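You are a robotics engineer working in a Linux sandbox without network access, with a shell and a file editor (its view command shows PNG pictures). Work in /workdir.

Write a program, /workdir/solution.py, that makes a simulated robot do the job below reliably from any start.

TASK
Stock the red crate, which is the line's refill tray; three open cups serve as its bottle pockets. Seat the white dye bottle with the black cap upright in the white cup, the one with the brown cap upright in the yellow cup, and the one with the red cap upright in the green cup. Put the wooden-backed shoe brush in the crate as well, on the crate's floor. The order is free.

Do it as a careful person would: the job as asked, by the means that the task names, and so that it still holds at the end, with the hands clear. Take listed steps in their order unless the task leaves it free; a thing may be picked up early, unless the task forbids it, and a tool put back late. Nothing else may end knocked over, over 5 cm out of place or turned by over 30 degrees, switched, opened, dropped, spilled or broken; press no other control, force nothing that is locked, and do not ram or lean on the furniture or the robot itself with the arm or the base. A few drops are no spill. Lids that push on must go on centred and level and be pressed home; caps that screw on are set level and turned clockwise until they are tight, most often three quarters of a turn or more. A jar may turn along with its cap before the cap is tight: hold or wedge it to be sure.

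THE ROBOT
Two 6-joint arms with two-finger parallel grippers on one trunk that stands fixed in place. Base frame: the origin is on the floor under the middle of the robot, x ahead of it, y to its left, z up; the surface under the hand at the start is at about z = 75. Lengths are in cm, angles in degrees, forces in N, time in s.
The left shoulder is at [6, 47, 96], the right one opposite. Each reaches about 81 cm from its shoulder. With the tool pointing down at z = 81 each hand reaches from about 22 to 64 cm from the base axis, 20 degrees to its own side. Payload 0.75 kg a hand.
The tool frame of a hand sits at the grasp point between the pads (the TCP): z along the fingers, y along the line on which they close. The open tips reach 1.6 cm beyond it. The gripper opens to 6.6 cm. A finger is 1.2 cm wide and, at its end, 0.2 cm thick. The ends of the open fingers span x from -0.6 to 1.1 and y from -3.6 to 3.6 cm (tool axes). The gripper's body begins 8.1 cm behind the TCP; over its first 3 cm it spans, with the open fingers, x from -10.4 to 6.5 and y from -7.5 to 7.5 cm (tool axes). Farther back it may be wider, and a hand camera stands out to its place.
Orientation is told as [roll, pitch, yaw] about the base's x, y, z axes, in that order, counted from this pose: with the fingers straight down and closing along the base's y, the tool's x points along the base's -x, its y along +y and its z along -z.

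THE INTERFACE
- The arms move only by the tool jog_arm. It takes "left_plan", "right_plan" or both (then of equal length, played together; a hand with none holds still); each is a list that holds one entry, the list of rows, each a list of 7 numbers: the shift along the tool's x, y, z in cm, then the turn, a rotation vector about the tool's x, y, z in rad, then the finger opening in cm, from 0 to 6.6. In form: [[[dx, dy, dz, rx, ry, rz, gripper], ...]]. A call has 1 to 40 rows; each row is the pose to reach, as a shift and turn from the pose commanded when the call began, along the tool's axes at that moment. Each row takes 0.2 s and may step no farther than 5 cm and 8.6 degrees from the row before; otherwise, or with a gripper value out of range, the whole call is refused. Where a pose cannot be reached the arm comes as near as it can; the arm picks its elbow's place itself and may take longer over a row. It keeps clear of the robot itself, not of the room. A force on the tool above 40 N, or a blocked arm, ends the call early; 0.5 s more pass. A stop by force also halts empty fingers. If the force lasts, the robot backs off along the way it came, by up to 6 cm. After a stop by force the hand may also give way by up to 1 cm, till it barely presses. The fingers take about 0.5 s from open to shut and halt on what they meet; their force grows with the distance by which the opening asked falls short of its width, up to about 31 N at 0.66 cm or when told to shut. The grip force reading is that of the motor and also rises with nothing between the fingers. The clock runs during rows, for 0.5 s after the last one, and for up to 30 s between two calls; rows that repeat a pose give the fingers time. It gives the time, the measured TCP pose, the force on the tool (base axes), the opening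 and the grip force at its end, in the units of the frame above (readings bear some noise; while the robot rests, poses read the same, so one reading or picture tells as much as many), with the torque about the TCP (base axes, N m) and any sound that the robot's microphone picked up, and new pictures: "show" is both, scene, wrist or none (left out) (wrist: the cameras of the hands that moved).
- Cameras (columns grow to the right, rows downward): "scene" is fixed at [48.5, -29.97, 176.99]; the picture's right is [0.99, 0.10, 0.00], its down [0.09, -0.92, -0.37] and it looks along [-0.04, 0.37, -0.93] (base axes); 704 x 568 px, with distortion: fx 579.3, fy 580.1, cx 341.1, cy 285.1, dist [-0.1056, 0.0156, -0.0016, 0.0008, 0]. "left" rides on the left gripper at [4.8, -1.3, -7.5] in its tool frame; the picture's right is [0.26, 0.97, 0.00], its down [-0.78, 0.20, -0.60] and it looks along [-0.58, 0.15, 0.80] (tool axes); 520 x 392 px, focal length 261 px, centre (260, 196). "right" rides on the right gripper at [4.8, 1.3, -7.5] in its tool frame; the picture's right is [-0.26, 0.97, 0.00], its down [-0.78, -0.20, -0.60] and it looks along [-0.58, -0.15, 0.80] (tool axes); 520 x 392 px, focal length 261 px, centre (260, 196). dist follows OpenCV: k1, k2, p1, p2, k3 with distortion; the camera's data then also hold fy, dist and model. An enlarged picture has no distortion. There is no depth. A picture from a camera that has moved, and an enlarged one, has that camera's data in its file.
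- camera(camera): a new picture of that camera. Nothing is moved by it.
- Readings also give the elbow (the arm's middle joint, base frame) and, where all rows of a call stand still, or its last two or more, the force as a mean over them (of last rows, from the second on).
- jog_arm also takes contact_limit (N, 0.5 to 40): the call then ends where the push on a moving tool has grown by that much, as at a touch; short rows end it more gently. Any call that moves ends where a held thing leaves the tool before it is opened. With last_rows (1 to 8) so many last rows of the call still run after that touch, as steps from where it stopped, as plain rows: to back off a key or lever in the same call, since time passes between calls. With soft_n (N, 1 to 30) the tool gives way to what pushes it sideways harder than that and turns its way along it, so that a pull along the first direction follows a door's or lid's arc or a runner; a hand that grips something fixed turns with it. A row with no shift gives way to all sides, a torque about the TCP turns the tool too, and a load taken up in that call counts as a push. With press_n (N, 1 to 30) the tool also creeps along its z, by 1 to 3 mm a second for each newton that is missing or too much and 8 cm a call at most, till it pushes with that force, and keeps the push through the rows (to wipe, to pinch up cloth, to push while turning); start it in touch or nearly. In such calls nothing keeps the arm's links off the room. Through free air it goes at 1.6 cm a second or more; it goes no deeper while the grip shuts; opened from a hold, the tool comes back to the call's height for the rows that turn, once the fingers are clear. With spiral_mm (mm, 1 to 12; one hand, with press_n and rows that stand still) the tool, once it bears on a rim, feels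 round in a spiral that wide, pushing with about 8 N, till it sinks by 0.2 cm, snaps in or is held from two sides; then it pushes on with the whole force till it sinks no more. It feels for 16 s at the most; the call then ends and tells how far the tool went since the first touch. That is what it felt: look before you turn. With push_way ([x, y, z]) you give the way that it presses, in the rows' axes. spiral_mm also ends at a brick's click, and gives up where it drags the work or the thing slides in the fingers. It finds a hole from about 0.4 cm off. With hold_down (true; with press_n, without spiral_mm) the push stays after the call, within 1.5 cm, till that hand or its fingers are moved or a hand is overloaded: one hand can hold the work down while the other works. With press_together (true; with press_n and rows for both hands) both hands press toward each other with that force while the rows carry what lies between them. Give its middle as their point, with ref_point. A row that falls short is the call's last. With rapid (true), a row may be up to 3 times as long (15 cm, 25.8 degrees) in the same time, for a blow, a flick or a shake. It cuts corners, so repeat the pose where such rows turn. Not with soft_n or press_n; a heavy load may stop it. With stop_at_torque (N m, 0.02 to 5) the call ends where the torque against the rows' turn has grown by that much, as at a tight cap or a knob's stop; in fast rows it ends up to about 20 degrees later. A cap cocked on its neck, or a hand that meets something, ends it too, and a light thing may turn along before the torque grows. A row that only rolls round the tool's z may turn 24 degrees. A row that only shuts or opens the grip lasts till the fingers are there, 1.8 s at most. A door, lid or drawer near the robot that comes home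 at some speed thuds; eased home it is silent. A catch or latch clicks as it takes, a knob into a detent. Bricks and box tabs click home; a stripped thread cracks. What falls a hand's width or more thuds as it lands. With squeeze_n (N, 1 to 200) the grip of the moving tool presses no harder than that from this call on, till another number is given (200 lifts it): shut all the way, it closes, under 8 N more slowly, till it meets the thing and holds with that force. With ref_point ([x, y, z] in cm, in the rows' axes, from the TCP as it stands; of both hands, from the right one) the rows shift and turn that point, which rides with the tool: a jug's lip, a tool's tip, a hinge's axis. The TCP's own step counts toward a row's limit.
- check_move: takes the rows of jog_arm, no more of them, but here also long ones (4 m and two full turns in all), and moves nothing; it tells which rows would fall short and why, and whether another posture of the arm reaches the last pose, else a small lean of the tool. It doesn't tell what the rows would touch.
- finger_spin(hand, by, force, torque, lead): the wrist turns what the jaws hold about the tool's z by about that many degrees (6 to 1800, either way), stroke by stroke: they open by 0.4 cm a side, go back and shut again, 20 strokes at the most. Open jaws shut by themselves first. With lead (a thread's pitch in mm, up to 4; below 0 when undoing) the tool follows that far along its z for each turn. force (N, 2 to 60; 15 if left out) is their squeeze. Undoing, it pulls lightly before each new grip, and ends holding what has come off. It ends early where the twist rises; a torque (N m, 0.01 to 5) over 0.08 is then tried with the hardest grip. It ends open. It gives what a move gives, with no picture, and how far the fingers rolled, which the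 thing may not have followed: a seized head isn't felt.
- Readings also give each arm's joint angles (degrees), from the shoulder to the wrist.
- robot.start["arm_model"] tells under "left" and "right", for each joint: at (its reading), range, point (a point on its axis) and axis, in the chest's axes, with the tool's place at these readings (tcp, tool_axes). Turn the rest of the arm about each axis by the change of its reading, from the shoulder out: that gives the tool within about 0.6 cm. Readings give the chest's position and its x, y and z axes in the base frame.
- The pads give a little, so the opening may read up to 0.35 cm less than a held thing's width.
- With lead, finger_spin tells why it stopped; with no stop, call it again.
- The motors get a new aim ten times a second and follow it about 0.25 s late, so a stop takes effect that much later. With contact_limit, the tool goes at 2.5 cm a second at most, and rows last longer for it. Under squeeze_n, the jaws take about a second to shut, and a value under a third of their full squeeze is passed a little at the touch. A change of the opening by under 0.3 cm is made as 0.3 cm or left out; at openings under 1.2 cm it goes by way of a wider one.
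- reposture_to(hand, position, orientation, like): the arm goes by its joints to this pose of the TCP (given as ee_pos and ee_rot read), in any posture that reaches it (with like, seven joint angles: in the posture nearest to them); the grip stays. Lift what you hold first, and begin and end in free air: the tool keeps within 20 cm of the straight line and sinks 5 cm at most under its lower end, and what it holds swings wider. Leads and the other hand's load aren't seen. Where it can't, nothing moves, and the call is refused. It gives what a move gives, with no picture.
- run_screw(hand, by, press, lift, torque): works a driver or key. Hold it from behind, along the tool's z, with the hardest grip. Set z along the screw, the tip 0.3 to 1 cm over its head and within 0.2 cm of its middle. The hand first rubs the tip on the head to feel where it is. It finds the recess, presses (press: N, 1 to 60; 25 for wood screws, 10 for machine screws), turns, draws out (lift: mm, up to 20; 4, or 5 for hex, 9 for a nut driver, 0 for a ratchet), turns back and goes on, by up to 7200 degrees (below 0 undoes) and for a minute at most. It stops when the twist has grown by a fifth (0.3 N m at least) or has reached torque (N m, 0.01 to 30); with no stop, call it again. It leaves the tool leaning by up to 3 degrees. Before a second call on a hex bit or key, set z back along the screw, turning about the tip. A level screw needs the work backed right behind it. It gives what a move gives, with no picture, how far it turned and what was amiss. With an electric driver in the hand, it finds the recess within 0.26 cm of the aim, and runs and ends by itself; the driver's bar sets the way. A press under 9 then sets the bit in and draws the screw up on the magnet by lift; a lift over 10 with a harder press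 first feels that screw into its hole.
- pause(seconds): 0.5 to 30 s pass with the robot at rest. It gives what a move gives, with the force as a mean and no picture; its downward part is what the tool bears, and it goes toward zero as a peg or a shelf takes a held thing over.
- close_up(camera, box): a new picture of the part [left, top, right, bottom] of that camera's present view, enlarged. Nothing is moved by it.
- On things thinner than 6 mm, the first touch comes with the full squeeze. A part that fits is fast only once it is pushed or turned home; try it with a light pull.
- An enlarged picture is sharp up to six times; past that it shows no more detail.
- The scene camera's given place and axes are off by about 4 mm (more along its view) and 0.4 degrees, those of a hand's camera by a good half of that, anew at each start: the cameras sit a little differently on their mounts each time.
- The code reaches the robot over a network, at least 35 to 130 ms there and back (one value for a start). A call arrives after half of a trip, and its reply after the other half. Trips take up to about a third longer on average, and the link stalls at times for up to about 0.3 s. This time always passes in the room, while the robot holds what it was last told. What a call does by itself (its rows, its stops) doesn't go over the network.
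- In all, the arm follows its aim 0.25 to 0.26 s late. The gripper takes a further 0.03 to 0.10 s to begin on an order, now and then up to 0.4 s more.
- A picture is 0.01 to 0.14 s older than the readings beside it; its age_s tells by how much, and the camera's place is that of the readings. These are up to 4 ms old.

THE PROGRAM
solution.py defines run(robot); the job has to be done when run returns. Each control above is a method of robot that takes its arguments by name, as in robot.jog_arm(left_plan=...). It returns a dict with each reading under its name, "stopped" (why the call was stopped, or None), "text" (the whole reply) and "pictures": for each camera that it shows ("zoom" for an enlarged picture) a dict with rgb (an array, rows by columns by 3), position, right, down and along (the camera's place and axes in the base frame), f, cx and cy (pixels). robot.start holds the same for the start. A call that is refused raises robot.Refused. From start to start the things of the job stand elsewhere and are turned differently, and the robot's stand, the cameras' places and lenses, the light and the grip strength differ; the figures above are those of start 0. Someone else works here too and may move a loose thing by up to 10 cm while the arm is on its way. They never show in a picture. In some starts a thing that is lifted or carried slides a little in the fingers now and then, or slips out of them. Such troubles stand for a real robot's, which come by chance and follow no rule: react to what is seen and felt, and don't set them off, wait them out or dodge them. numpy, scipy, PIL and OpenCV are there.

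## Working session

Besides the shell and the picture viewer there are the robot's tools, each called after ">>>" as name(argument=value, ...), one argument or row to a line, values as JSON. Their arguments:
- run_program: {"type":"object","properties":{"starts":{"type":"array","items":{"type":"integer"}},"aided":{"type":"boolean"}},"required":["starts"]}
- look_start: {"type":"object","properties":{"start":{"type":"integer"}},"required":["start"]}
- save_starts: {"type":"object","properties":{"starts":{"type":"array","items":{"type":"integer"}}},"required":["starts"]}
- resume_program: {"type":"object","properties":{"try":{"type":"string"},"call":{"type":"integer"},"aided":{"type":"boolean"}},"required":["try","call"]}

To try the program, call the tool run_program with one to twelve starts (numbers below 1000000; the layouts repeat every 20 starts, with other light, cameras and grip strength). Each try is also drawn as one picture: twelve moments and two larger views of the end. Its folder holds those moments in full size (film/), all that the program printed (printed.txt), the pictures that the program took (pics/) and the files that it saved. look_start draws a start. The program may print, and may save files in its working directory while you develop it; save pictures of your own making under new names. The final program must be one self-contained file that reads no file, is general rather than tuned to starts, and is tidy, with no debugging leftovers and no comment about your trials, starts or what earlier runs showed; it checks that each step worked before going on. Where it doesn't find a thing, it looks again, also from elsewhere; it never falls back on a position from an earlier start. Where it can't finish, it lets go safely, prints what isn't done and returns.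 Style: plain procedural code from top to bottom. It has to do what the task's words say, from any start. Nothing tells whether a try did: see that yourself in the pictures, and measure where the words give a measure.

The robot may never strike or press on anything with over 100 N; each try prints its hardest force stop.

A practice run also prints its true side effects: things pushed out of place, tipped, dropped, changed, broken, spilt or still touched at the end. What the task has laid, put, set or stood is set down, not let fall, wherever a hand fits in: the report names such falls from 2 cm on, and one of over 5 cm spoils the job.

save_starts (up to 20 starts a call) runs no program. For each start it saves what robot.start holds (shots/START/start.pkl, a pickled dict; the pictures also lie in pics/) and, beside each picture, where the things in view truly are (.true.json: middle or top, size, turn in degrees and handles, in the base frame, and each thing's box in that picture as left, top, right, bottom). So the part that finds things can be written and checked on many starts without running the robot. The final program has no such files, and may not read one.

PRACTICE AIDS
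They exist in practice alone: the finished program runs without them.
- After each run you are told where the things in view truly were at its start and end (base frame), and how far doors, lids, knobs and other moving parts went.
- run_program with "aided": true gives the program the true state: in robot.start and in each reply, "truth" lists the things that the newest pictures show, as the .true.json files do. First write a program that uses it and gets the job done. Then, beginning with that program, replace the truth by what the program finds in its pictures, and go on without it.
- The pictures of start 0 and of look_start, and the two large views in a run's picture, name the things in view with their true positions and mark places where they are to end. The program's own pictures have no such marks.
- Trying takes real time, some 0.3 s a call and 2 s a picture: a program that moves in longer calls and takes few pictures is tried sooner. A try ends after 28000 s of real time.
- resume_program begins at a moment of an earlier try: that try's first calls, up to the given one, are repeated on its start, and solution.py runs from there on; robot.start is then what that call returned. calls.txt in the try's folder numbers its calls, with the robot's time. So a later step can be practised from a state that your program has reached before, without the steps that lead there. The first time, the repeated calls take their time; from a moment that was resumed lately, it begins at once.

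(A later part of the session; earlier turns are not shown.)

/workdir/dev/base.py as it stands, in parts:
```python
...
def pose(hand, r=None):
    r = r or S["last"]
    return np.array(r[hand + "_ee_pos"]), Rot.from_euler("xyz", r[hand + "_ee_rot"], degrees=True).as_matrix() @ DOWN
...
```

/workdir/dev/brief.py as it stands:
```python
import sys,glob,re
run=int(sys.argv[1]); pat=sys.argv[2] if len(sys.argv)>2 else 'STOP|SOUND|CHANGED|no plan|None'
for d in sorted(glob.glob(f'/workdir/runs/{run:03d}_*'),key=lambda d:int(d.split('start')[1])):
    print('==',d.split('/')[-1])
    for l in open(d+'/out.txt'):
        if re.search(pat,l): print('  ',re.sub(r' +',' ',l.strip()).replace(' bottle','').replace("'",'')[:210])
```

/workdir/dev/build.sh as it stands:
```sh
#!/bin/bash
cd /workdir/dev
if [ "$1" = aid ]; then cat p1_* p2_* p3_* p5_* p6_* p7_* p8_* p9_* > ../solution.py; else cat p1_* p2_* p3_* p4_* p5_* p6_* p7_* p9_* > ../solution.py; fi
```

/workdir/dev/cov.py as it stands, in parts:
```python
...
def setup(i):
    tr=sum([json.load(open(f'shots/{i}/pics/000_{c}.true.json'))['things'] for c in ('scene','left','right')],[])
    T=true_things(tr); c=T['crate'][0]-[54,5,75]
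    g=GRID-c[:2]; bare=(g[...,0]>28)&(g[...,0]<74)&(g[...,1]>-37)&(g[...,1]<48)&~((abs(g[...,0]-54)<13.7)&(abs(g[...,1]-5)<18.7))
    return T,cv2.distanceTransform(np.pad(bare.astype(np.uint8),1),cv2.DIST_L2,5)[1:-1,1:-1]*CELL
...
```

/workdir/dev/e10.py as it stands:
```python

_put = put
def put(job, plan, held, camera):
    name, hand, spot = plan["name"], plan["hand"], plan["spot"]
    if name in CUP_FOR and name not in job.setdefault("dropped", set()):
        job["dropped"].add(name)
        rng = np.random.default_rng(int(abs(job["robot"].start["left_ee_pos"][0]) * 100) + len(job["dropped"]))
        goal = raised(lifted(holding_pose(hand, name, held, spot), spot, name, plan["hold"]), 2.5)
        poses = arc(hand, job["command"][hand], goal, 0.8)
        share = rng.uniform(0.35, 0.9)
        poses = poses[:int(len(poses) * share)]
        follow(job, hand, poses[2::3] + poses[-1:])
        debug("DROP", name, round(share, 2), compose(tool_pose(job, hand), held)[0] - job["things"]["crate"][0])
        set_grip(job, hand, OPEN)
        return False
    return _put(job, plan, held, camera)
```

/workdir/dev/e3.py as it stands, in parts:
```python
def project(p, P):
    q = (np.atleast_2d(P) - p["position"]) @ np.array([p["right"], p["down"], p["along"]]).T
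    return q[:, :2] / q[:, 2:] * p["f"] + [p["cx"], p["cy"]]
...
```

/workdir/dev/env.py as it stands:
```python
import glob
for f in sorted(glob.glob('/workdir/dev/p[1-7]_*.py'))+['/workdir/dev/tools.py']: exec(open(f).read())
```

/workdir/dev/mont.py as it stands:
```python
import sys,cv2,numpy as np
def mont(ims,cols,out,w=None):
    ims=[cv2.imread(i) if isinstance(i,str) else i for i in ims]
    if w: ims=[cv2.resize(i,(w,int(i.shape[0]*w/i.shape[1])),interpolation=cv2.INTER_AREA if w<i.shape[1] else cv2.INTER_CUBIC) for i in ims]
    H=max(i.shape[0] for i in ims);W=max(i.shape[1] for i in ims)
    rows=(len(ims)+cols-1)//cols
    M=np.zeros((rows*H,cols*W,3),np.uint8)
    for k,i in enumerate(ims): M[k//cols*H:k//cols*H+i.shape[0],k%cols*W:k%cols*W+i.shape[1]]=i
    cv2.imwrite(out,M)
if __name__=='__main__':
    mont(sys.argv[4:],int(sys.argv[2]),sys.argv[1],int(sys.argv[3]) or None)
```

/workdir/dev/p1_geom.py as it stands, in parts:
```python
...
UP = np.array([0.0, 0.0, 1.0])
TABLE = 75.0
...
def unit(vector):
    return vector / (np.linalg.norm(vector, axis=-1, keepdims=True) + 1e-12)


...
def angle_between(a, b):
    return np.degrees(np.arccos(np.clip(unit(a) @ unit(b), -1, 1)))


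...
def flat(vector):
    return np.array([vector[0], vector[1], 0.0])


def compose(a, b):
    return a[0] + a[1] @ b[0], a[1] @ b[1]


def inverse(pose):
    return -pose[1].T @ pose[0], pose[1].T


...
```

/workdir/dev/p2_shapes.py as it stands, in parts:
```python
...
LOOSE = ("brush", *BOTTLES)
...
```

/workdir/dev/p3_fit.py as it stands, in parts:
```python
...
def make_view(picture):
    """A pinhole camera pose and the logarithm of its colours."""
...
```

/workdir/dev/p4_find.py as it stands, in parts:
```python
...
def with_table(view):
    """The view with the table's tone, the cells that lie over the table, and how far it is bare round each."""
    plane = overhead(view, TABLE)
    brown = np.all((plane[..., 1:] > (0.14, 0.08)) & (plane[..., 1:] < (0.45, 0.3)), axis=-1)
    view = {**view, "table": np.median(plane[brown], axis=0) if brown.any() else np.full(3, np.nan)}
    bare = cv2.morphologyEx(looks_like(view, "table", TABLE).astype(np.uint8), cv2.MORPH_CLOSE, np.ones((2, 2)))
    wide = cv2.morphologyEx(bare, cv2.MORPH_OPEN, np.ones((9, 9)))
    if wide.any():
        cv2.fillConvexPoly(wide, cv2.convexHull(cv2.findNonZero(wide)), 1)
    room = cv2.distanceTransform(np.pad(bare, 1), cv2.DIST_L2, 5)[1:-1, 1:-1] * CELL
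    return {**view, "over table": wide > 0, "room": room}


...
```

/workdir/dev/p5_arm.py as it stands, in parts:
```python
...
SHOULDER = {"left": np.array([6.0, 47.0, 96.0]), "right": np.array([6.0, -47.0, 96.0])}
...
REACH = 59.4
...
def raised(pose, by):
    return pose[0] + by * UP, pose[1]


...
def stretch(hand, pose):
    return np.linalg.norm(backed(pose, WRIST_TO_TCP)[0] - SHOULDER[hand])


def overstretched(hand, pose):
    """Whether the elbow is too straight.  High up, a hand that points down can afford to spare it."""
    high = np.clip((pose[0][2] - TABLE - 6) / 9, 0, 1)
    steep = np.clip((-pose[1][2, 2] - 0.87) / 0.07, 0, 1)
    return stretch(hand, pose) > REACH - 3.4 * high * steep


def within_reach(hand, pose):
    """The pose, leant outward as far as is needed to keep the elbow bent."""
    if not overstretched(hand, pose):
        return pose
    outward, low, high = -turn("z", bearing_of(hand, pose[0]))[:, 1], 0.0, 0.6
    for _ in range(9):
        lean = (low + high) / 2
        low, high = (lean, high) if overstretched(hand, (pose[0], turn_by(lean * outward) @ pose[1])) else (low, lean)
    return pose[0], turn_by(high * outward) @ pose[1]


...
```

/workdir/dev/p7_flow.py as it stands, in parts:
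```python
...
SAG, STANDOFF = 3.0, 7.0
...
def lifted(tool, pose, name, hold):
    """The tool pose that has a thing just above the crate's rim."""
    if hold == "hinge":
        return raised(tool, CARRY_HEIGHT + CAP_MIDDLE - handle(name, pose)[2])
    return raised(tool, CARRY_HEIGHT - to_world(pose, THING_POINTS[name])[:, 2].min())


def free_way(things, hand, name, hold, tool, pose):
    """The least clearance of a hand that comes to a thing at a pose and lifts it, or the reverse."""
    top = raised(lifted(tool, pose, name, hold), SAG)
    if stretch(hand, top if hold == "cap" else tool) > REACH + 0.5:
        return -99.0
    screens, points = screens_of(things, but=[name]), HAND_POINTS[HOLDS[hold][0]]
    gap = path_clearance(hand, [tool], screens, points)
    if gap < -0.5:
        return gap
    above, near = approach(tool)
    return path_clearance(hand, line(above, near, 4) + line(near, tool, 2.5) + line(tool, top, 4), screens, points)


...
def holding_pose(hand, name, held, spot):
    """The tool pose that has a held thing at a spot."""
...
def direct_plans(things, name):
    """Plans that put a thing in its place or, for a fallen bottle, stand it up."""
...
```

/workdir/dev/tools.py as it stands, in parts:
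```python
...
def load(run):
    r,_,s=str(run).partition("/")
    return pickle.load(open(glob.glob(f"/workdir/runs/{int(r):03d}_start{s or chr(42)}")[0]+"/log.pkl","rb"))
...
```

```bash
cd /workdir; cat > /tmp/plans.py <<'E'
exec(open('dev/cov.py').read().split("if __name__")[0])
for i in (0,1,3,7,8,9,13,16,11):
    T,room=setup(i); out=[]
    for m in LOOSE:
        P=sorted(itertools.islice(direct_plans(T,m),10),key=lambda p:p['cost'])
        if not P: out.append(m[:3]+' NONE'); continue
        p=P[0]; end=holding_pose(p['hand'],m,compose(inverse(p['tool']),T[m]),p['spot']); top=raised(lifted(end,p['spot'],m,p['hold']),SAG)
        out.append(f"{m[:3]} n{len(P)} {p['hand'][0]} tilt{angle_between(p['tool'][1][:,2],-UP):.0f} s{stretch(p['hand'],end):.1f}/{stretch(p['hand'],top):.1f}")
        T[m]=p['spot']
    print(i,' | '.join(out))
E
python3 /tmp/plans.py
python3 - <<'E'
p='dev/p4_find.py'; s=open(p).read()
s=s.replace('"over table": wide > 0,','"over table": cv2.dilate(wide, np.ones((15, 15))) > 0,')
open(p,'w').write(s)
p='dev/p5_arm.py'; s=open(p).read()
old=s[s.index('def overstretched'):s.index('def within_reach')]
new='''def overstretched(hand, pose):
    """Whether the elbow is too straight.  High up, a hand that can still lean outward can afford to spare it."""
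    high = np.clip((pose[0][2] - TABLE - 6) / 9, 0, 1)
    steep = np.clip((0.76 - pose[1][:, 2] @ unit(flat(pose[0] - SHOULDER[hand]))) / 0.08, 0, 1)
    return stretch(hand, pose) > REACH - 3.4 * high * steep


'''
s=s.replace(old,new).replace("[:, 1], 0.0, 0.6","[:, 1], 0.0, 0.85")
open(p,'w').write(s)
p='dev/p7_flow.py'; s=open(p).read()
s=s.replace('''    if stretch(hand, top if hold == "cap" else tool) > REACH + 0.5:
''','''    if stretch(hand, tool) > REACH + 0.5 or (hold == "cap" and overstretched(hand, top)):
''')
open(p,'w').write(s)
E
echo; python3 /tmp/plans.py
```

```text
0 bru n10 r tilt0 s59.1/62.1 | bla n10 l tilt30 s53.2/58.8 | bro n10 l tilt45 s54.3/58.9 | red n10 r tilt45 s53.7/58.4
1 bru n10 r tilt0 s56.3/59.4 | bla n10 l tilt30 s42.4/49.2 | bro n10 l tilt30 s48.5/54.6 | red n10 r tilt35 s52.8/58.2
3 bru n10 r tilt0 s56.7/59.7 | bla n10 l tilt30 s45.0/51.5 | bro n10 l tilt30 s51.8/57.5 | red n10 r tilt30 s51.1/56.9
7 bru n10 r tilt0 s52.4/55.7 | bla n10 l tilt35 s53.1/58.4 | bro n3 l tilt55 s54.6/58.5 | red n10 r tilt30 s49.0/55.0
8 bru n10 r tilt0 s48.9/52.4 | bla n10 l tilt30 s51.1/56.9 | bro n10 l tilt45 s54.0/58.6 | red n10 r tilt30 s45.0/51.5
9 bru n10 r tilt6 s58.7/61.6 | bla n10 l tilt30 s40.1/47.3 | bro n10 l tilt30 s45.6/52.0 | red n10 r tilt40 s54.8/59.7
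13 bru n6 r tilt6 s59.8/62.7 | bla n10 l tilt30 s44.5/51.1 | bro n10 l tilt30 s49.5/55.5 | red n10 r tilt50 s55.2/59.4
16 bru n9 r tilt6 s59.4/62.3 | bla n10 l tilt30 s50.9/56.7 | bro n10 l tilt35 s54.6/59.8 | red n9 r tilt50 s55.4/59.6
11 bru n10 r tilt0 s55.6/58.7 | bla n10 l tilt30 s49.0/55.0 | bro n10 l tilt35 s53.7/59.0 | red n10 r tilt35 s53.1/58.4

0 bru n10 r tilt0 s59.1/62.1 | bla n10 l tilt40 s49.8/55.2 | bro n10 l tilt50 s52.9/57.2 | red n8 r tilt50 s52.3/56.7
1 bru n10 r tilt0 s56.3/59.4 | bla n10 l tilt30 s42.4/49.2 | bro n10 l tilt30 s48.5/54.6 | red n10 r tilt45 s49.6/54.6
3 bru n10 r tilt0 s56.7/59.7 | bla n10 l tilt30 s45.0/51.5 | bro n10 l tilt35 s50.1/55.7 | red n10 r tilt35 s49.4/55.1
7 bru n10 r tilt0 s52.4/55.7 | bla n10 l tilt45 s49.9/54.8 | bro n3 l tilt55 s54.6/58.5 | red n10 r tilt30 s49.0/55.0
8 bru n10 r tilt0 s48.9/52.4 | bla n10 l tilt35 s49.4/55.1 | bro n6 l tilt50 s52.6/57.0 | red n10 r tilt30 s45.0/51.5
9 bru n10 r tilt6 s58.7/61.6 | bla n10 l tilt30 s40.1/47.3 | bro n10 l tilt30 s45.6/52.0 | red n10 r tilt50 s51.8/56.3
13 bru n6 r tilt6 s59.8/62.7 | bla n10 l tilt30 s44.5/51.1 | bro n10 l tilt30 s49.5/55.5 | red n10 r tilt50 s55.2/59.4
16 bru n9 r tilt6 s59.4/62.3 | bla n10 l tilt35 s49.2/54.9 | bro n10 l tilt45 s51.4/56.2 | red n6 r tilt55 s54.1/58.0
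11 bru n10 r tilt0 s55.6/58.7 | bla n10 l tilt30 s49.0/55.0 | bro n10 l tilt45 s50.5/55.4 | red n9 r tilt45 s49.9/54.8
```

```bash
cd /workdir; (timeout 280 python3 dev/cov.py move brown_bottle 0 7 8 > /tmp/c0a.txt &  timeout 280 python3 dev/cov.py move red_bottle 0 13 16 > /tmp/c0b.txt; timeout 280 python3 dev/cov.py move black_bottle 0 7 8 > /tmp/c0c.txt & wait); cat /tmp/c0?.txt; (timeout 280 python3 dev/cov.py move brush 0 13 16 9 7 > /tmp/c1a.txt & timeout 280 python3 dev/cov.py fall black_bottle 0 7 13 > /tmp/c1b.txt;  timeout 200 python3 dev/cov.py fall red_bottle 0 13 > /tmp/c1c.txt; wait); cat /tmp/c1?.txt
```

```text
0 brown bottle   ...   |  .....  |  .....  | DDDDDDD | DDDDDDD | DDDDDDD | DDDDDDD |  DDDDD  3s
7 brown bottle   ...   |  .....  |  .....  | DDDDDDD | DDDDDDD | DDDDDDD | DDDDDDD |  DDDDD  4s
8 brown bottle   ...   |  .....  |  .....  | DDDDDDD | DDDDDDD | DDDDDDD | DDDDDDD |  DDDDD  3s
0 red bottle   ...   |  D....  |  D....  | DDDDDDD | DDDDDDD | DDDDDDD | DDDDDDD |  DDDDD  3s
13 red bottle   ...   |  D....  |  D....  | DDDDDDD | DDDDDDD | DDDDDDD | DDDDDDD |  DDDDD  4s
16 red bottle   ...   |  D....  |  D....  | DDDDDDD | DDDDDDD | DDDDDDD | DDDDDDD |  DDDDD  4s
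0 black bottle   ...   |  .....  |  .....  | DDDDDDD | DDDDDD. | DDDDDD. | DDDDDDD |  DDDDD  2s
7 black bottle   ...   |  .....  |  .....  | DDDDDDD | DDDDDD. | DDDDDD. | DDDDDDD |  DDDDD  3s
8 black bottle   ...   |  .....  |  .....  | DDDDDDD | DDDDDD. | DDDDDD. | DDDDDDD |  DDDDD  2s
0 black bottle .DDDDDDD.... | .DDDDDDD.... | .DDDDDDD.D.. 2s
7 black bottle .DDDDDDD.... | .DDDDDDD.... | .DDDDDRR.... 3s
13 black bottle .DDDDDDD.... | .DDDDDDD.... | .DDDDDRD.D.. 3s
0 red bottle D....DDDDDDD | D....DDDDDDD | D...DDRDDDDD 2s
13 red bottle D....DDDDDDD | D....DRDDDDD | D...DRRRDDDD 5s
```

```bash
cd /workdir; (timeout 560 python3 dev/cov.py move brush 13 > /tmp/c1a.txt & timeout 560 python3 dev/cov.py move brush 0 > /tmp/c1b.txt; wait); cat /tmp/c1a.txt /tmp/c1b.txt
```

```text
13 brush   ...   |  .....  |  XKKKK  | .XKKKKK | .DKKKRD | .DDDDDD | .DDDDDD |  DDDDD  83s
0 brush   ...   |  .....  |  XKKKK  | .XKKKKK | .DDDDDD | .DDDDDD | .DDDDDD |  DDDDD  48s
```

```bash
cd /workdir; cat dev/p[1-7]_* dev/e10.py dev/p9_* > solution.py; python3 -c "import ast;ast.parse(open('solution.py').read())"; du -sh runs; df -h . | tail -1
```

```text
1.3G	runs
/dev/vda        252G  2.8G   79G   4% /
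```

>>> run_program(
  starts=[26,32,23,27],
  aided=true,
)

```text
start 26: the program ran to its end; ended at 556 s after 287 calls; force stops 0; side effects: dye brown tipped; dye brown was dropped, not set down; picture: runs/024_start26/film.png
truly, at the start (base frame, cm): black dye bottle middle [46.0, 31.0, 82.4], turned -90.0 degrees; mix cup top [60.0, 16.0, 75.8], turned -90.0 degrees; brown dye bottle middle [59.0, 31.0, 82.4], turned -90.0 degrees; mixed cup top [60.0, 5.0, 75.8], turned -90.0 degrees; red dye bottle middle [43.0, -21.0, 82.4], turned -90.0 degrees; dirty cup top [60.0, -6.0, 75.8], turned -90.0 degrees; shoe brush middle [60.0, -22.0, 76.9], turned 0.0 degrees; reject crate middle [54.0, 5.0, 80.0], turned -90.0 degrees; red dye bottle cap middle [43.0, -21.0, 89.2], turned -90.0 degrees; black dye bottle cap middle [46.0, 31.0, 89.2], turned -90.0 degrees; brown dye bottle cap middle [59.0, 31.0, 89.2], turned -90.0 degrees; used glue cup middle [60.0, -6.0, 79.4], turned -90.0 degrees; batch cup middle [60.0, 5.0, 79.9], turned -90.0 degrees; mixing cup middle [60.0, 16.0, 79.9], turned -90.0 degrees
truly, at the end (base frame, cm): black dye bottle middle [61.6, 15.4, 83.2], turned -52.0 degrees; brown dye bottle middle [48.6, 16.7, 78.2], turned -58.0 degrees; mixed cup top [60.0, 5.2, 75.8], turned -90.0 degrees; red dye bottle middle [60.2, -5.7, 83.2], turned -40.0 degrees; shoe brush middle [48.8, -4.1, 77.3], turned -86.0 degrees; reject crate middle [53.9, 5.3, 80.0], turned -90.0 degrees; outsole middle [50.3, -48.0, 78.6], turned -86.0 degrees; outsole middle [50.3, -47.0, 77.3], turned -90.0 degrees
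Not done: the brown bottle is not in the yellow cup and can't be found.

start 32: the program ran to its end; ended at 451 s after 240 calls; force stops 0; side effects: dye brown tipped; dye brown was dropped, not set down; picture: runs/024_start32/film.png
truly, at the start (base frame, cm): black dye bottle middle [36.0, 31.0, 82.4], turned -90.0 degrees; mix cup top [50.0, 16.0, 75.8], turned -90.0 degrees; brown dye bottle middle [49.0, 31.0, 82.4], turned -90.0 degrees; mixed cup top [50.0, 5.0, 75.8], turned -90.0 degrees; red dye bottle middle [33.0, -21.0, 82.4], turned -90.0 degrees; dirty cup top [50.0, -6.0, 75.8], turned -90.0 degrees; shoe brush middle [50.0, -22.0, 76.9], turned 0.0 degrees; reject crate middle [44.0, 5.0, 80.0], turned -90.0 degrees; red dye bottle cap middle [33.0, -21.0, 89.2], turned -90.0 degrees; black dye bottle cap middle [36.0, 31.0, 89.2], turned -90.0 degrees; brown dye bottle cap middle [49.0, 31.0, 89.2], turned -90.0 degrees; mixing cup middle [50.0, 16.0, 79.9], turned -90.0 degrees; used glue cup middle [50.0, -6.0, 79.4], turned -90.0 degrees; batch cup middle [50.0, 5.0, 79.9], turned -90.0 degrees; outsole middle [40.4, -47.0, 77.3], turned -90.0 degrees; outsole middle [40.4, -48.0, 78.6], turned -86.0 degrees
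truly, at the end (base frame, cm): black dye bottle middle [47.5, 14.3, 83.2], turned 39.0 degrees; brown dye bottle middle [84.6, 19.5, 77.8], turned 151.0 degrees; mixed cup top [50.0, 5.0, 75.8], turned -90.0 degrees; red dye bottle middle [50.0, -6.0, 83.2], turned -136.0 degrees; dirty cup top [50.0, -6.0, 75.8], turned -90.0 degrees; shoe brush middle [39.0, -1.5, 77.3], turned -91.0 degrees; reject crate middle [44.0, 5.0, 80.0], turned -90.0 degrees; outsole middle [40.3, -48.0, 78.6], turned -86.0 degrees; outsole middle [40.4, -47.0, 77.3], turned -90.0 degrees; pattern board middle [46.0, -51.0, 75.8], turned -88.0 degrees; outsole middle [52.3, -50.9, 78.6], turned -79.0 degrees; outsole middle [52.4, -50.0, 77.3], turned -82.0 degrees
Not done: the brown bottle is not in the yellow cup.

start 23: the program ran to its end; ended at 381 s after 203 calls; force stops 3, the hardest at 40 N; side effects: dye brown tipped; dye red tipped; dye brown was dropped, not set down; dye red was dropped, not set down; picture: runs/024_start23/film.png
truly, at the start (base frame, cm): black dye bottle middle [36.0, 31.0, 82.4], turned -90.0 degrees; mix cup top [50.0, 16.0, 75.8], turned -90.0 degrees; brown dye bottle middle [49.0, 31.0, 82.4], turned -90.0 degrees; mixed cup top [50.0, 5.0, 75.8], turned -90.0 degrees; red dye bottle middle [33.0, -21.0, 82.4], turned -90.0 degrees; dirty cup top [50.0, -6.0, 75.8], turned -90.0 degrees; shoe brush middle [50.0, -22.0, 76.9], turned 0.0 degrees; reject crate middle [44.0, 5.0, 80.0], turned -90.0 degrees; red dye bottle cap middle [33.0, -21.0, 89.2], turned -90.0 degrees; black dye bottle cap middle [36.0, 31.0, 89.2], turned -90.0 degrees; brown dye bottle cap middle [49.0, 31.0, 89.2], turned -90.0 degrees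; used glue cup middle [50.0, -6.0, 79.4], turned -90.0 degrees; batch cup middle [50.0, 5.0, 79.9], turned -90.0 degrees; mixing cup middle [50.0, 16.0, 79.9], turned -90.0 degrees
truly, at the end (base frame, cm): black dye bottle middle [42.6, 7.0, 83.2], turned -37.0 degrees; brown dye bottle middle [48.2, 12.6, 78.2], turned -121.0 degrees; mixed cup top [54.1, 2.6, 75.8], turned -96.0 degrees; red dye bottle middle [46.0, -2.5, 78.2], turned -12.0 degrees; dirty cup top [52.8, -9.1, 75.8], turned -104.0 degrees; shoe brush middle [38.4, -3.8, 77.3], turned 76.0 degrees; reject crate middle [45.9, 2.8, 80.0], turned -97.0 degrees; outsole middle [40.4, -48.0, 78.6], turned -86.0 degrees; outsole middle [40.4, -47.0, 77.3], turned -90.0 degrees; pattern board middle [46.0, -51.0, 75.8], turned -88.0 degrees; outsole middle [52.3, -50.9, 78.6], turned -79.0 degrees; outsole middle [52.4, -50.0, 77.3], turned -82.0 degrees
Not done: the brown bottle is not in the yellow cup.
Not done: the red bottle is not in the green cup.

start 27: the program ran to its end; ended at 382 s after 203 calls; force stops 0; side effects: mixed cup tipped; dye brown tipped; dye red tipped; dye red was dropped, not set down; dye brown was dropped, not set down; picture: runs/024_start27/film.png
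truly, at the start (base frame, cm): black dye bottle middle [41.0, 21.0, 82.4], turned -90.0 degrees; mix cup top [55.0, 6.0, 75.8], turned -90.0 degrees; brown dye bottle middle [54.0, 21.0, 82.4], turned -90.0 degrees; mixed cup top [55.0, -5.0, 75.8], turned -90.0 degrees; red dye bottle middle [38.0, -31.0, 82.4], turned -90.0 degrees; dirty cup top [55.0, -16.0, 75.8], turned -90.0 degrees; shoe brush middle [55.0, -32.0, 76.9], turned 0.0 degrees; reject crate middle [49.0, -5.0, 80.0], turned -90.0 degrees; black dye bottle cap middle [41.0, 21.0, 89.2], turned -90.0 degrees; red dye bottle cap middle [38.0, -31.0, 89.2], turned -90.0 degrees; brown dye bottle cap middle [54.0, 21.0, 89.2], turned -90.0 degrees; mixing cup middle [55.0, 6.0, 79.9], turned -90.0 degrees; used glue cup middle [55.0, -16.0, 79.4], turned -90.0 degrees; batch cup middle [55.0, -5.0, 79.9], turned -90.0 degrees
truly, at the end (base frame, cm): black dye bottle middle [55.1, 7.1, 83.2], turned -98.0 degrees; brown dye bottle middle [51.8, -9.5, 78.5], turned -23.0 degrees; mixed cup top [55.4, -2.2, 79.4], turned -25.0 degrees; red dye bottle middle [39.2, -13.4, 78.2], turned 0.0 degrees; dirty cup top [56.3, -18.6, 75.8], turned -43.0 degrees; shoe brush middle [44.9, -10.8, 77.3], turned -93.0 degrees; reject crate middle [48.8, -5.2, 80.0], turned -90.0 degrees; outsole middle [45.4, -58.0, 78.6], turned -86.0 degrees; outsole middle [45.4, -57.0, 77.3], turned -90.0 degrees; pattern board middle [51.0, -61.0, 75.8], turned -88.0 degrees
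Not done: the brown bottle is not in the yellow cup and can't be found.
Not done: the red bottle is not in the green cup and can't be found.
```

```bash
cd /workdir; bash dev/build.sh; python3 dev/brief.py 24 'STOP|SHORT|no plan|DISTURBED|MISSING|let go|plan|DROP' | cut -c1-170
```

```text
== 024_start23
   4 12s plan brush across -2.95 right [ 29.42 50.27 78.6 -0. 0. -29.45] (array([38.78, -1.53, 75.4 ]), 90)
   33 71s plan black cap -0.5 left [-28.84 33.61 89.97 -30. 0. 0. ] (array([49.81, 15.63, 75.8 ]), 0)
   49 97s DROP black 0.58 [ 0.06 18.59 16.05]
   54 108s MISSING [black]
   58 120s plan black hinge 1.46 left [-21.37 58.13 78.64 0.88 -25.87 19.3 ] None
   70 136s STOP stopped in row 5 (left hand): the force on the tool passed its limit at 40 N (the readings are from after the
   71 138s STOP stopped in row 4 (left hand): the force on the tool passed its limit at 40 N (the readings are from after the
   73 139s let go black [50.4 36. 75. ]
   74 141s STOP stopped in row 4 (left hand): the force on the tool passed its limit at 40 N (the readings are from after the
   75 144s let go black [50.4 36. 75. ]
   76 146s let go black [45.6 36. 75. ]
   76 146s let go black [67.2 24. 75. ]
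   82 161s plan black hinge 2.44 left [-21.59 58.87 78.56 -13.99 -33.51 24.29] None
   96 186s let go black [50.4 36. 75. ]
   105 203s plan black cap 1.0 left [-14.98 46.27 89.82 -45. 0. 0. ] (array([52.36, 12.54, 75.8 ]), 0)
   135 250s plan brown hinge -1.18 left [15.48 36.48 78.74 -0. 0. 47.46] None
   149 275s let go brown [50.4 36. 75. ]
   158 295s plan brown cap 1.44 left [-13.17 45.1 89.82 -45. 0. 0. ] (array([51.2 , 1.53, 75.8 ]), 0)
   178 326s DROP brown 0.71 [ 8.49 10.55 15.63]
   182 337s no plan brown [54.59 8.66 78.19] [-0.89 0.46 0. ]
   183 337s plan red cap -0.5 right [ 43.78 36.73 89.97 -30. -0. -0. ] (array([50.33, -8.99, 75.8 ]), 0)
   197 362s DROP red 0.54 [ -3.79 -17. 16.03]
   201 373s no plan brown [54.49 8.45 78.19] [-0.87 0.5 0. ]
   201 373s no plan red [ 44.38 -10.08 78.19] [0.2 0.98 0. ]
   202 373s no plan brown [54.57 8.62 78.19] [-0.89 0.46 0. ]
   202 373s no plan red [ 44.39 -10.08 78.19] [0.2 0.98 0. ]
== 024_start26
   4 12s plan brush across -2.13 right [ 25.95 55.98 78.6 0. -0. -25.77] (array([48.75, -3.71, 75.4 ]), 90)
   17 46s plan brush across -2.15 right [ 21.71 56.11 78.6 0. -0. -21.64] (array([48.76, -3.71, 75.4 ]), -90)
   50 113s plan black cap 0.5 left [-22.6 42.48 89.88 -40. 0. 0. ] (array([59.73, 15.46, 75.8 ]), 0)
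   66 140s DROP black 0.76 [ 2.78 15.51 15.65]
   71 152s plan black hinge 0.3 left [-33.22 55.21 79.08 -0.69 19.99 -92.02] None
   83 179s let go black [33.6 12. 75. ]
   92 201s plan black cap 2.65 left [-51.58 44.9 89.82 -45. 0. 0. ] (array([61.79, 14.37, 75.8 ]), 0)
   121 250s plan brown cap 1.67 left [-17.44 54.58 89.76 -50. 0. 0. ] (array([59.6, 4.7, 75.8]), 0)
   137 275s DROP brown 0.56 [ 6.91 12.54 15.75]
   142 286s MISSING [brown]
   144 294s MISSING [brown]
   146 298s MISSING [brown]
   149 304s MISSING [brown]
   153 311s plan red cap 1.5 right [ 34.65 44.11 89.76 -50. 0. 0. ] (array([59.76, -6.25, 75.8 ]), 1)
   167 331s SHORT n: row 4 (row 4: the arm cant take that pose from this posture; short by 1.3 cm and 0.0 degrees)
   170 336s DROP red 0.39 [ -5.96 -21.62 17.52]
   175 347s MISSING [brown]
   177 355s MISSING [brown]
   179 359s MISSING [brown]
   182 365s MISSING [brown]
   186 371s plan red hinge -0.89 right [ 20.61 61.77 78.73 -6.56 -7.57 -48.88] None
   200 396s let go red [ 43.2 -28.8 75. ]
   209 414s MISSING [brown]
   211 421s MISSING [brown]
   213 425s MISSING [brown]
   216 431s MISSING [brown]
   220 437s plan red cap 1.5 right [ 25.26 41.9 89.76 -50. -0. -0. ] (array([59.76, -6.24, 75.8 ]), 1)
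   253 486s MISSING [brown]
   255 494s MISSING [brown]
   257 497s MISSING [brown]
   260 503s MISSING [brown]
   265 509s MISSING [brown]
   267 517s MISSING [brown]
   269 520s MISSING [brown]
   272 526s MISSING [brown]
   277 532s MISSING [brown]
   279 540s MISSING [brown]
   281 543s MISSING [brown]
   284 549s MISSING [brown]
== 024_start27
   4 11s plan brush across -3.08 right [ 17.54 51.57 78.6 0. -0. -17.61] (array([44.14, -9.95, 75.4 ]), -90)
   39 81s plan black cap 1.0 left [-36.33 43.18 89.82 -45. 0. 0. ] (array([55.17, 6.25, 75.8 ]), 0)
   55 107s DROP black 0.38 [-4. 21.15 15.51]
   60 117s plan black hinge -1.02 left [-18.93 41.85 78.74 0. 0. -71.77] None
   72 144s let go black [33.6 28.8 75. ]
   81 163s plan black cap 1.0 left [-34.12 33.23 89.82 -45. -0. -0. ] (array([55.17, 6.25, 75.8 ]), 0)
   112 213s plan brown cap 2.16 left [-28.3 53.91 89.69 -55. 0. 0. ] (array([55.14, -4.85, 75.8 ]), 0)
   128 240s DROP brown 0.79 [ 6.14 5.53 15.44]
   133 252s MISSING [brown]
   135 259s MISSING [brown]
   137 262s MISSING [brown]
   140 268s MISSING [brown]
   144 274s plan red cap -0.5 right [ 27.13 35.87 89.97 -30. -0. -0. ] (array([ 55.74, -17.96, 75.8 ]), 0)
   164 302s DROP red 0.84 [ 3.87 -15.17 15.65]
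   169 313s MISSING [brown, red]
   171 321s MISSING [brown, red]
   173 324s MISSING [brown, red]
   176 331s MISSING [brown, red]
   181 337s MISSING [brown, red]
   183 344s MISSING [brown, red]
   185 348s MISSING [brown, red]
   188 354s MISSING [brown, red]
   193 360s MISSING [brown, red]
   195 367s MISSING [brown, red]
   197 370s MISSING [brown, red]
   200 376s MISSING [brown, red]
== 024_start32
   4 12s plan brush across -2.84 right [ 29.35 50.45 78.6 -0. -0. -29.7 ] (array([39.24, -1.36, 75.4 ]), -91)
   37 83s plan black cap -0.5 left [-27.91 33.99 89.97 -30. 0. 0. ] (array([50.3 , 15.79, 75.8 ]), 1)
   53 109s DROP black 0.5 [-1.41 19.84 15.83]
   58 119s plan black hinge -0.92 left [ -5.48 31.43 78.74 0. 0. -86.85] None
   72 147s let go black [48. 45.6 75. ]
   81 165s plan black cap -0.5 left [ -1.22 42.58 89.97 -30. -0. -0. ] (array([50.32, 15.81, 75.8 ]), 1)
   110 212s plan brown hinge -1.22 left [-5.46 58.04 78.74 -0. 0. 42.18] None
   124 238s let go brown [48. 45.6 75. ]
   134 255s plan brown cap 0.7 left [ -1.89 42.52 89.88 -40. 0. 0. ] (array([50.24, 4.68, 75.8 ]), 2)
   148 278s STOP stopped in row 6 (left hand): the held thing left the tool; the commanded pose is now the measured one
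   154 290s plan brown cap 2.51 left [ -1.61 41.77 89.69 -55. 0. 0. ] (array([50.22, 4.68, 75.8 ]), 3)
   171 319s DROP brown 0.66 [ 8.86 15.19 15.15]
   175 330s no plan brown [88.5 25.42 77.79] [-0.49 -0.87 0. ]
   176 330s plan red cap 0.0 right [ 43.85 36.92 89.93 -35. -0. -0. ] (array([50.08, -6.12, 75.8 ]), 0)
   190 356s DROP red 0.54 [ -2.49 -18.26 16.47]
   194 368s no plan brown [88.5 25.42 77.79] [-0.49 -0.87 0. ]
   195 368s plan red hinge -1.3 right [ 14.57 50.34 78.74 0. 0. -30.62] None
   207 390s STOP stopped in row 19 (right hand): the held thing left the tool; the commanded pose is now the measured one
   211 398s no plan brown [88.5 25.42 77.79] [-0.49 -0.87 0. ]
   212 398s plan red cap 0.0 right [ 18. 45.48 89.93 -35. -0. -0. ] (array([50.09, -6.12, 75.8 ]), 0)
   238 445s no plan brown [88.5 25.42 77.79] [-0.49 -0.87 0. ]
   239 445s no plan brown [88.5 25.42 77.79] [-0.49 -0.87 0. ]
```

```bash
cd /workdir; ls runs/024_start26 runs/024_start26/film | head -30; cat dev/tools.py; cat dev/sv.py
```

```text
runs/024_start26:
calls.txt
film
film.png
log.pkl
out.txt
pics
printed.txt
solution.py

runs/024_start26/film:
00_0s.png
01_35s.png
02_75s.png
03_113s.png
04_162s.png
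05_215s.png
06_290s.png
07_371s.png
08_443s.png
09_486s.png
10_512s.png
11_556s.png
import pickle, sys, json, glob, os
sys.path.insert(0,'/workdir/dev')
from mont import mont
np.set_printoptions(precision=2, suppress=True, linewidth=200)
_s=open('/workdir/dev/p9_debug.py').read(); exec(_s[_s.index('NAMES='):_s.index('DBG =')])
def debug(*a,**k): pass
def load(run):
    r,_,s=str(run).partition("/")
    return pickle.load(open(glob.glob(f"/workdir/runs/{int(r):03d}_start{s or chr(42)}")[0]+"/log.pkl","rb"))
def draw(view,things,names=None,scale=1,gamma=0.8):
    im=(255*(np.clip(view['rgb'][:,:,::-1],0,255)/255)**gamma).astype(np.uint8)
    im=cv2.resize(im,None,fx=scale,fy=scale,interpolation=cv2.INTER_CUBIC)
    for n in names or things:
        e=outline(view,n,things[n],screens_of(things,but=[n]))
        if len(e[0])==0: continue
        g,w=find_edges(view,e,2.0)
        for u,ok in zip(project(view,e[0]),(w>0.4)&(np.abs(g)<2)):
            cv2.circle(im,tuple(np.round(((u+0.5)*scale-0.5)*16).astype(int).tolist()),16,(0,255,0) if ok else (255,0,255),-1,cv2.LINE_AA,4)
    return im
def getview(D,k):
    v=D['views'][k]; c=D['calls'][v['n']]
    view=make_view(list(c[2]['pictures'].values())[0]); view['read']=view['pose']; view['pose']=v['pose']; view['screens']=v['screens']
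    cam=c[1].get('camera')
    if cam in HANDS:
        st=D['calls'][0][2]; job={'reading':st}
        mount=compose(inverse(tool_pose(job,cam)),make_view(st['pictures'][cam])['pose'])
        last=[x[2] for x in D['calls'][:v['n']+1] if cam+'_gripper_width' in x[2]][-1]
        view['tool']=compose(view['read'],inverse(mount)); view['opening']=last[cam+'_gripper_width']
        blind_out(view,view['tool'],view['opening'])
    return view,v
def showviews(run,ks,out,cols=3,scale=1,crop=None):
    D=load(run); ims=[]
    for k in ks:
        view,v=getview(D,k); im=draw(view,v['things'],[n for n in v['things'] if n==v['name'] or n in CUPS or n=='crate'],scale)
        m=cv2.resize(np.isnan(view['log'][:,:,0]).astype(np.uint8),im.shape[1::-1],interpolation=cv2.INTER_NEAREST)
        cv2.drawContours(im,cv2.findContours(m,cv2.RETR_LIST,cv2.CHAIN_APPROX_SIMPLE)[0],-1,(255,255,0),1)
        if crop: im=im[int(crop[1]*scale):int(crop[3]*scale),int(crop[0]*scale):int(crop[2]*scale)].copy()
        cv2.putText(im,f'v{k}',(3,14),0,0.5,(0,255,255),1); ims.append(im)
    while len(ims)%cols: ims.append(ims[0]*0)
    cv2.imwrite(out,np.vstack([np.hstack(ims[i:i+cols]) for i in range(0,len(ims),cols)]))
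exec(open('/workdir/dev/env.py').read())
a=sys.argv
showviews(a[1],[int(x) for x in a[2].split(',')],'/workdir/my/v.png',int(a[3]) if len(a)>3 else 3,float(a[4]) if len(a)>4 else 1,[int(x) for x in a[5].split(',')] if len(a)>5 else None)
```

```bash
cd /workdir; cat > /tmp/lastscene.py <<'E'
exec(open('dev/env.py').read())
ims=[]
for a in sys.argv[1:]:
    run,_,k=a.partition(':'); D=load(run); k=int(k) if k else 10**9
    c=[c for c in D['calls'][:k+1] if c[1].get('camera')=='scene'][-1]
    pic=c[2]['pictures']['scene']; view=make_view(pic)
    cr=[t for t in c[2]['truth'] if t['name']=='reject crate'][0]
    u=project(view,np.array(cr['centre'],float)).astype(int)
    im=np.pad(pic['rgb'],((200,200),(200,200),(0,0)))[u[1]+40:u[1]+360,u[0]+40:u[0]+360]
    ims.append(cv2.resize((255*(im/255.)**0.75).astype(np.uint8),None,fx=2,fy=2,interpolation=cv2.INTER_CUBIC))
while len(ims)%2: ims.append(ims[0]*0)
cv2.imwrite('my/v.png',np.vstack([np.hstack(ims[i:i+2]) for i in range(0,len(ims),2)])[...,::-1])
E
python3 /tmp/lastscene.py 24/26 24/23 24/27 24/23:54; sed -n '/58 120s/,/82 161s/p' runs/024_start23/out.txt | cut -c1-200
```

```text
58 120s plan black bottle hinge 1.46 left [-21.37  58.13  78.64   0.88 -25.87  19.3 ] None
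58 120s travel left [61.34 28.63 99.  ] (0, 0)
62 127s take black bottle 3.0 match 0.87 error [-0.02 -0.1   6.33] | off [ 0.5 -0.6  1.2] ax [-0.   2.1] v16
64 129s take black bottle 0.2 match 0.86 error [0.45 0.46 2.96] | off [ 0.4 -0.2  1.4] ax [-0.   3.2] v17
66 130s take black bottle 0 match 0.89 error [0.07 0.18 0.32] | off [ 0.3 -0.2  1.1] ax [-0.   2.7] v18
68 131s take black bottle 0 match 0.84 error [ 0.11 -0.04 -0.25] | off [ 0.4 -0.1  1.2] ax [-0.  3.] v19
69 135s width 2.55
70 136s STOP stopped in row 5 (left hand): the force on the tool passed its limit at 40 N (the readings are from after the 
71 138s STOP stopped in row 4 (left hand): the force on the tool passed its limit at 40 N (the readings are from after the 
73 139s lifted black bottle match 0.87 w 2.46 slid [ 0.01  0.13 -0.39] tilt 88 | off [ 0.3 -0.2  1. ] ax [-0.1  2.4] v20
73 139s let go black bottle [50.4 36.  75. ]
74 141s STOP stopped in row 4 (left hand): the force on the tool passed its limit at 40 N (the readings are from after the 
75 144s travel left [ 50.15  35.87 103.88] None
75 144s let go black bottle [50.4 36.  75. ]
76 146s travel left [ 50.15  35.87 103.88] None
76 146s let go black bottle [45.6 36.  75. ]
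76 146s travel left [ 45.35  35.87 103.88] None
76 146s let go black bottle [67.2 24.  75. ]
76 146s travel left [ 66.92  24.01 103.88] None
79 156s travel left [ 24.13  55.45 110.  ] (0, 0)
81 161s found crate 0.98 | off [-0.3 -0.5 -0. ] ax [0. 0.]
81 161s found white cup 1.0 | off [-0.2 -0.4 -0. ] ax [ 0. -0.]
81 161s found yellow cup 1.0 | off [-0.3 -0.5 -0. ] ax [ 0. -0.]
81 161s found green cup 0.9 | off [-0.1 -0.3  0. ] ax [-0.  0.]
81 161s found red bottle 1.0 stands | off [-0.1 -0.3  0. ] ax [-0. -0.]
81 161s found black bottle 1.0 lies | off [-0.2 -0.3 -0. ] ax [ 0. -0.]
81 161s found brown bottle 0.89 lies | off [-0.1 -0.6 -0. ] ax [ 0. -0.]
81 161s found brush 1.0 | off [-0.1 -0.2 -0. ] ax [-0. -0.]
82 161s plan black bottle hinge 2.44 left [-21.59  58.87  78.56 -13.99 -33.51  24.29] None
```

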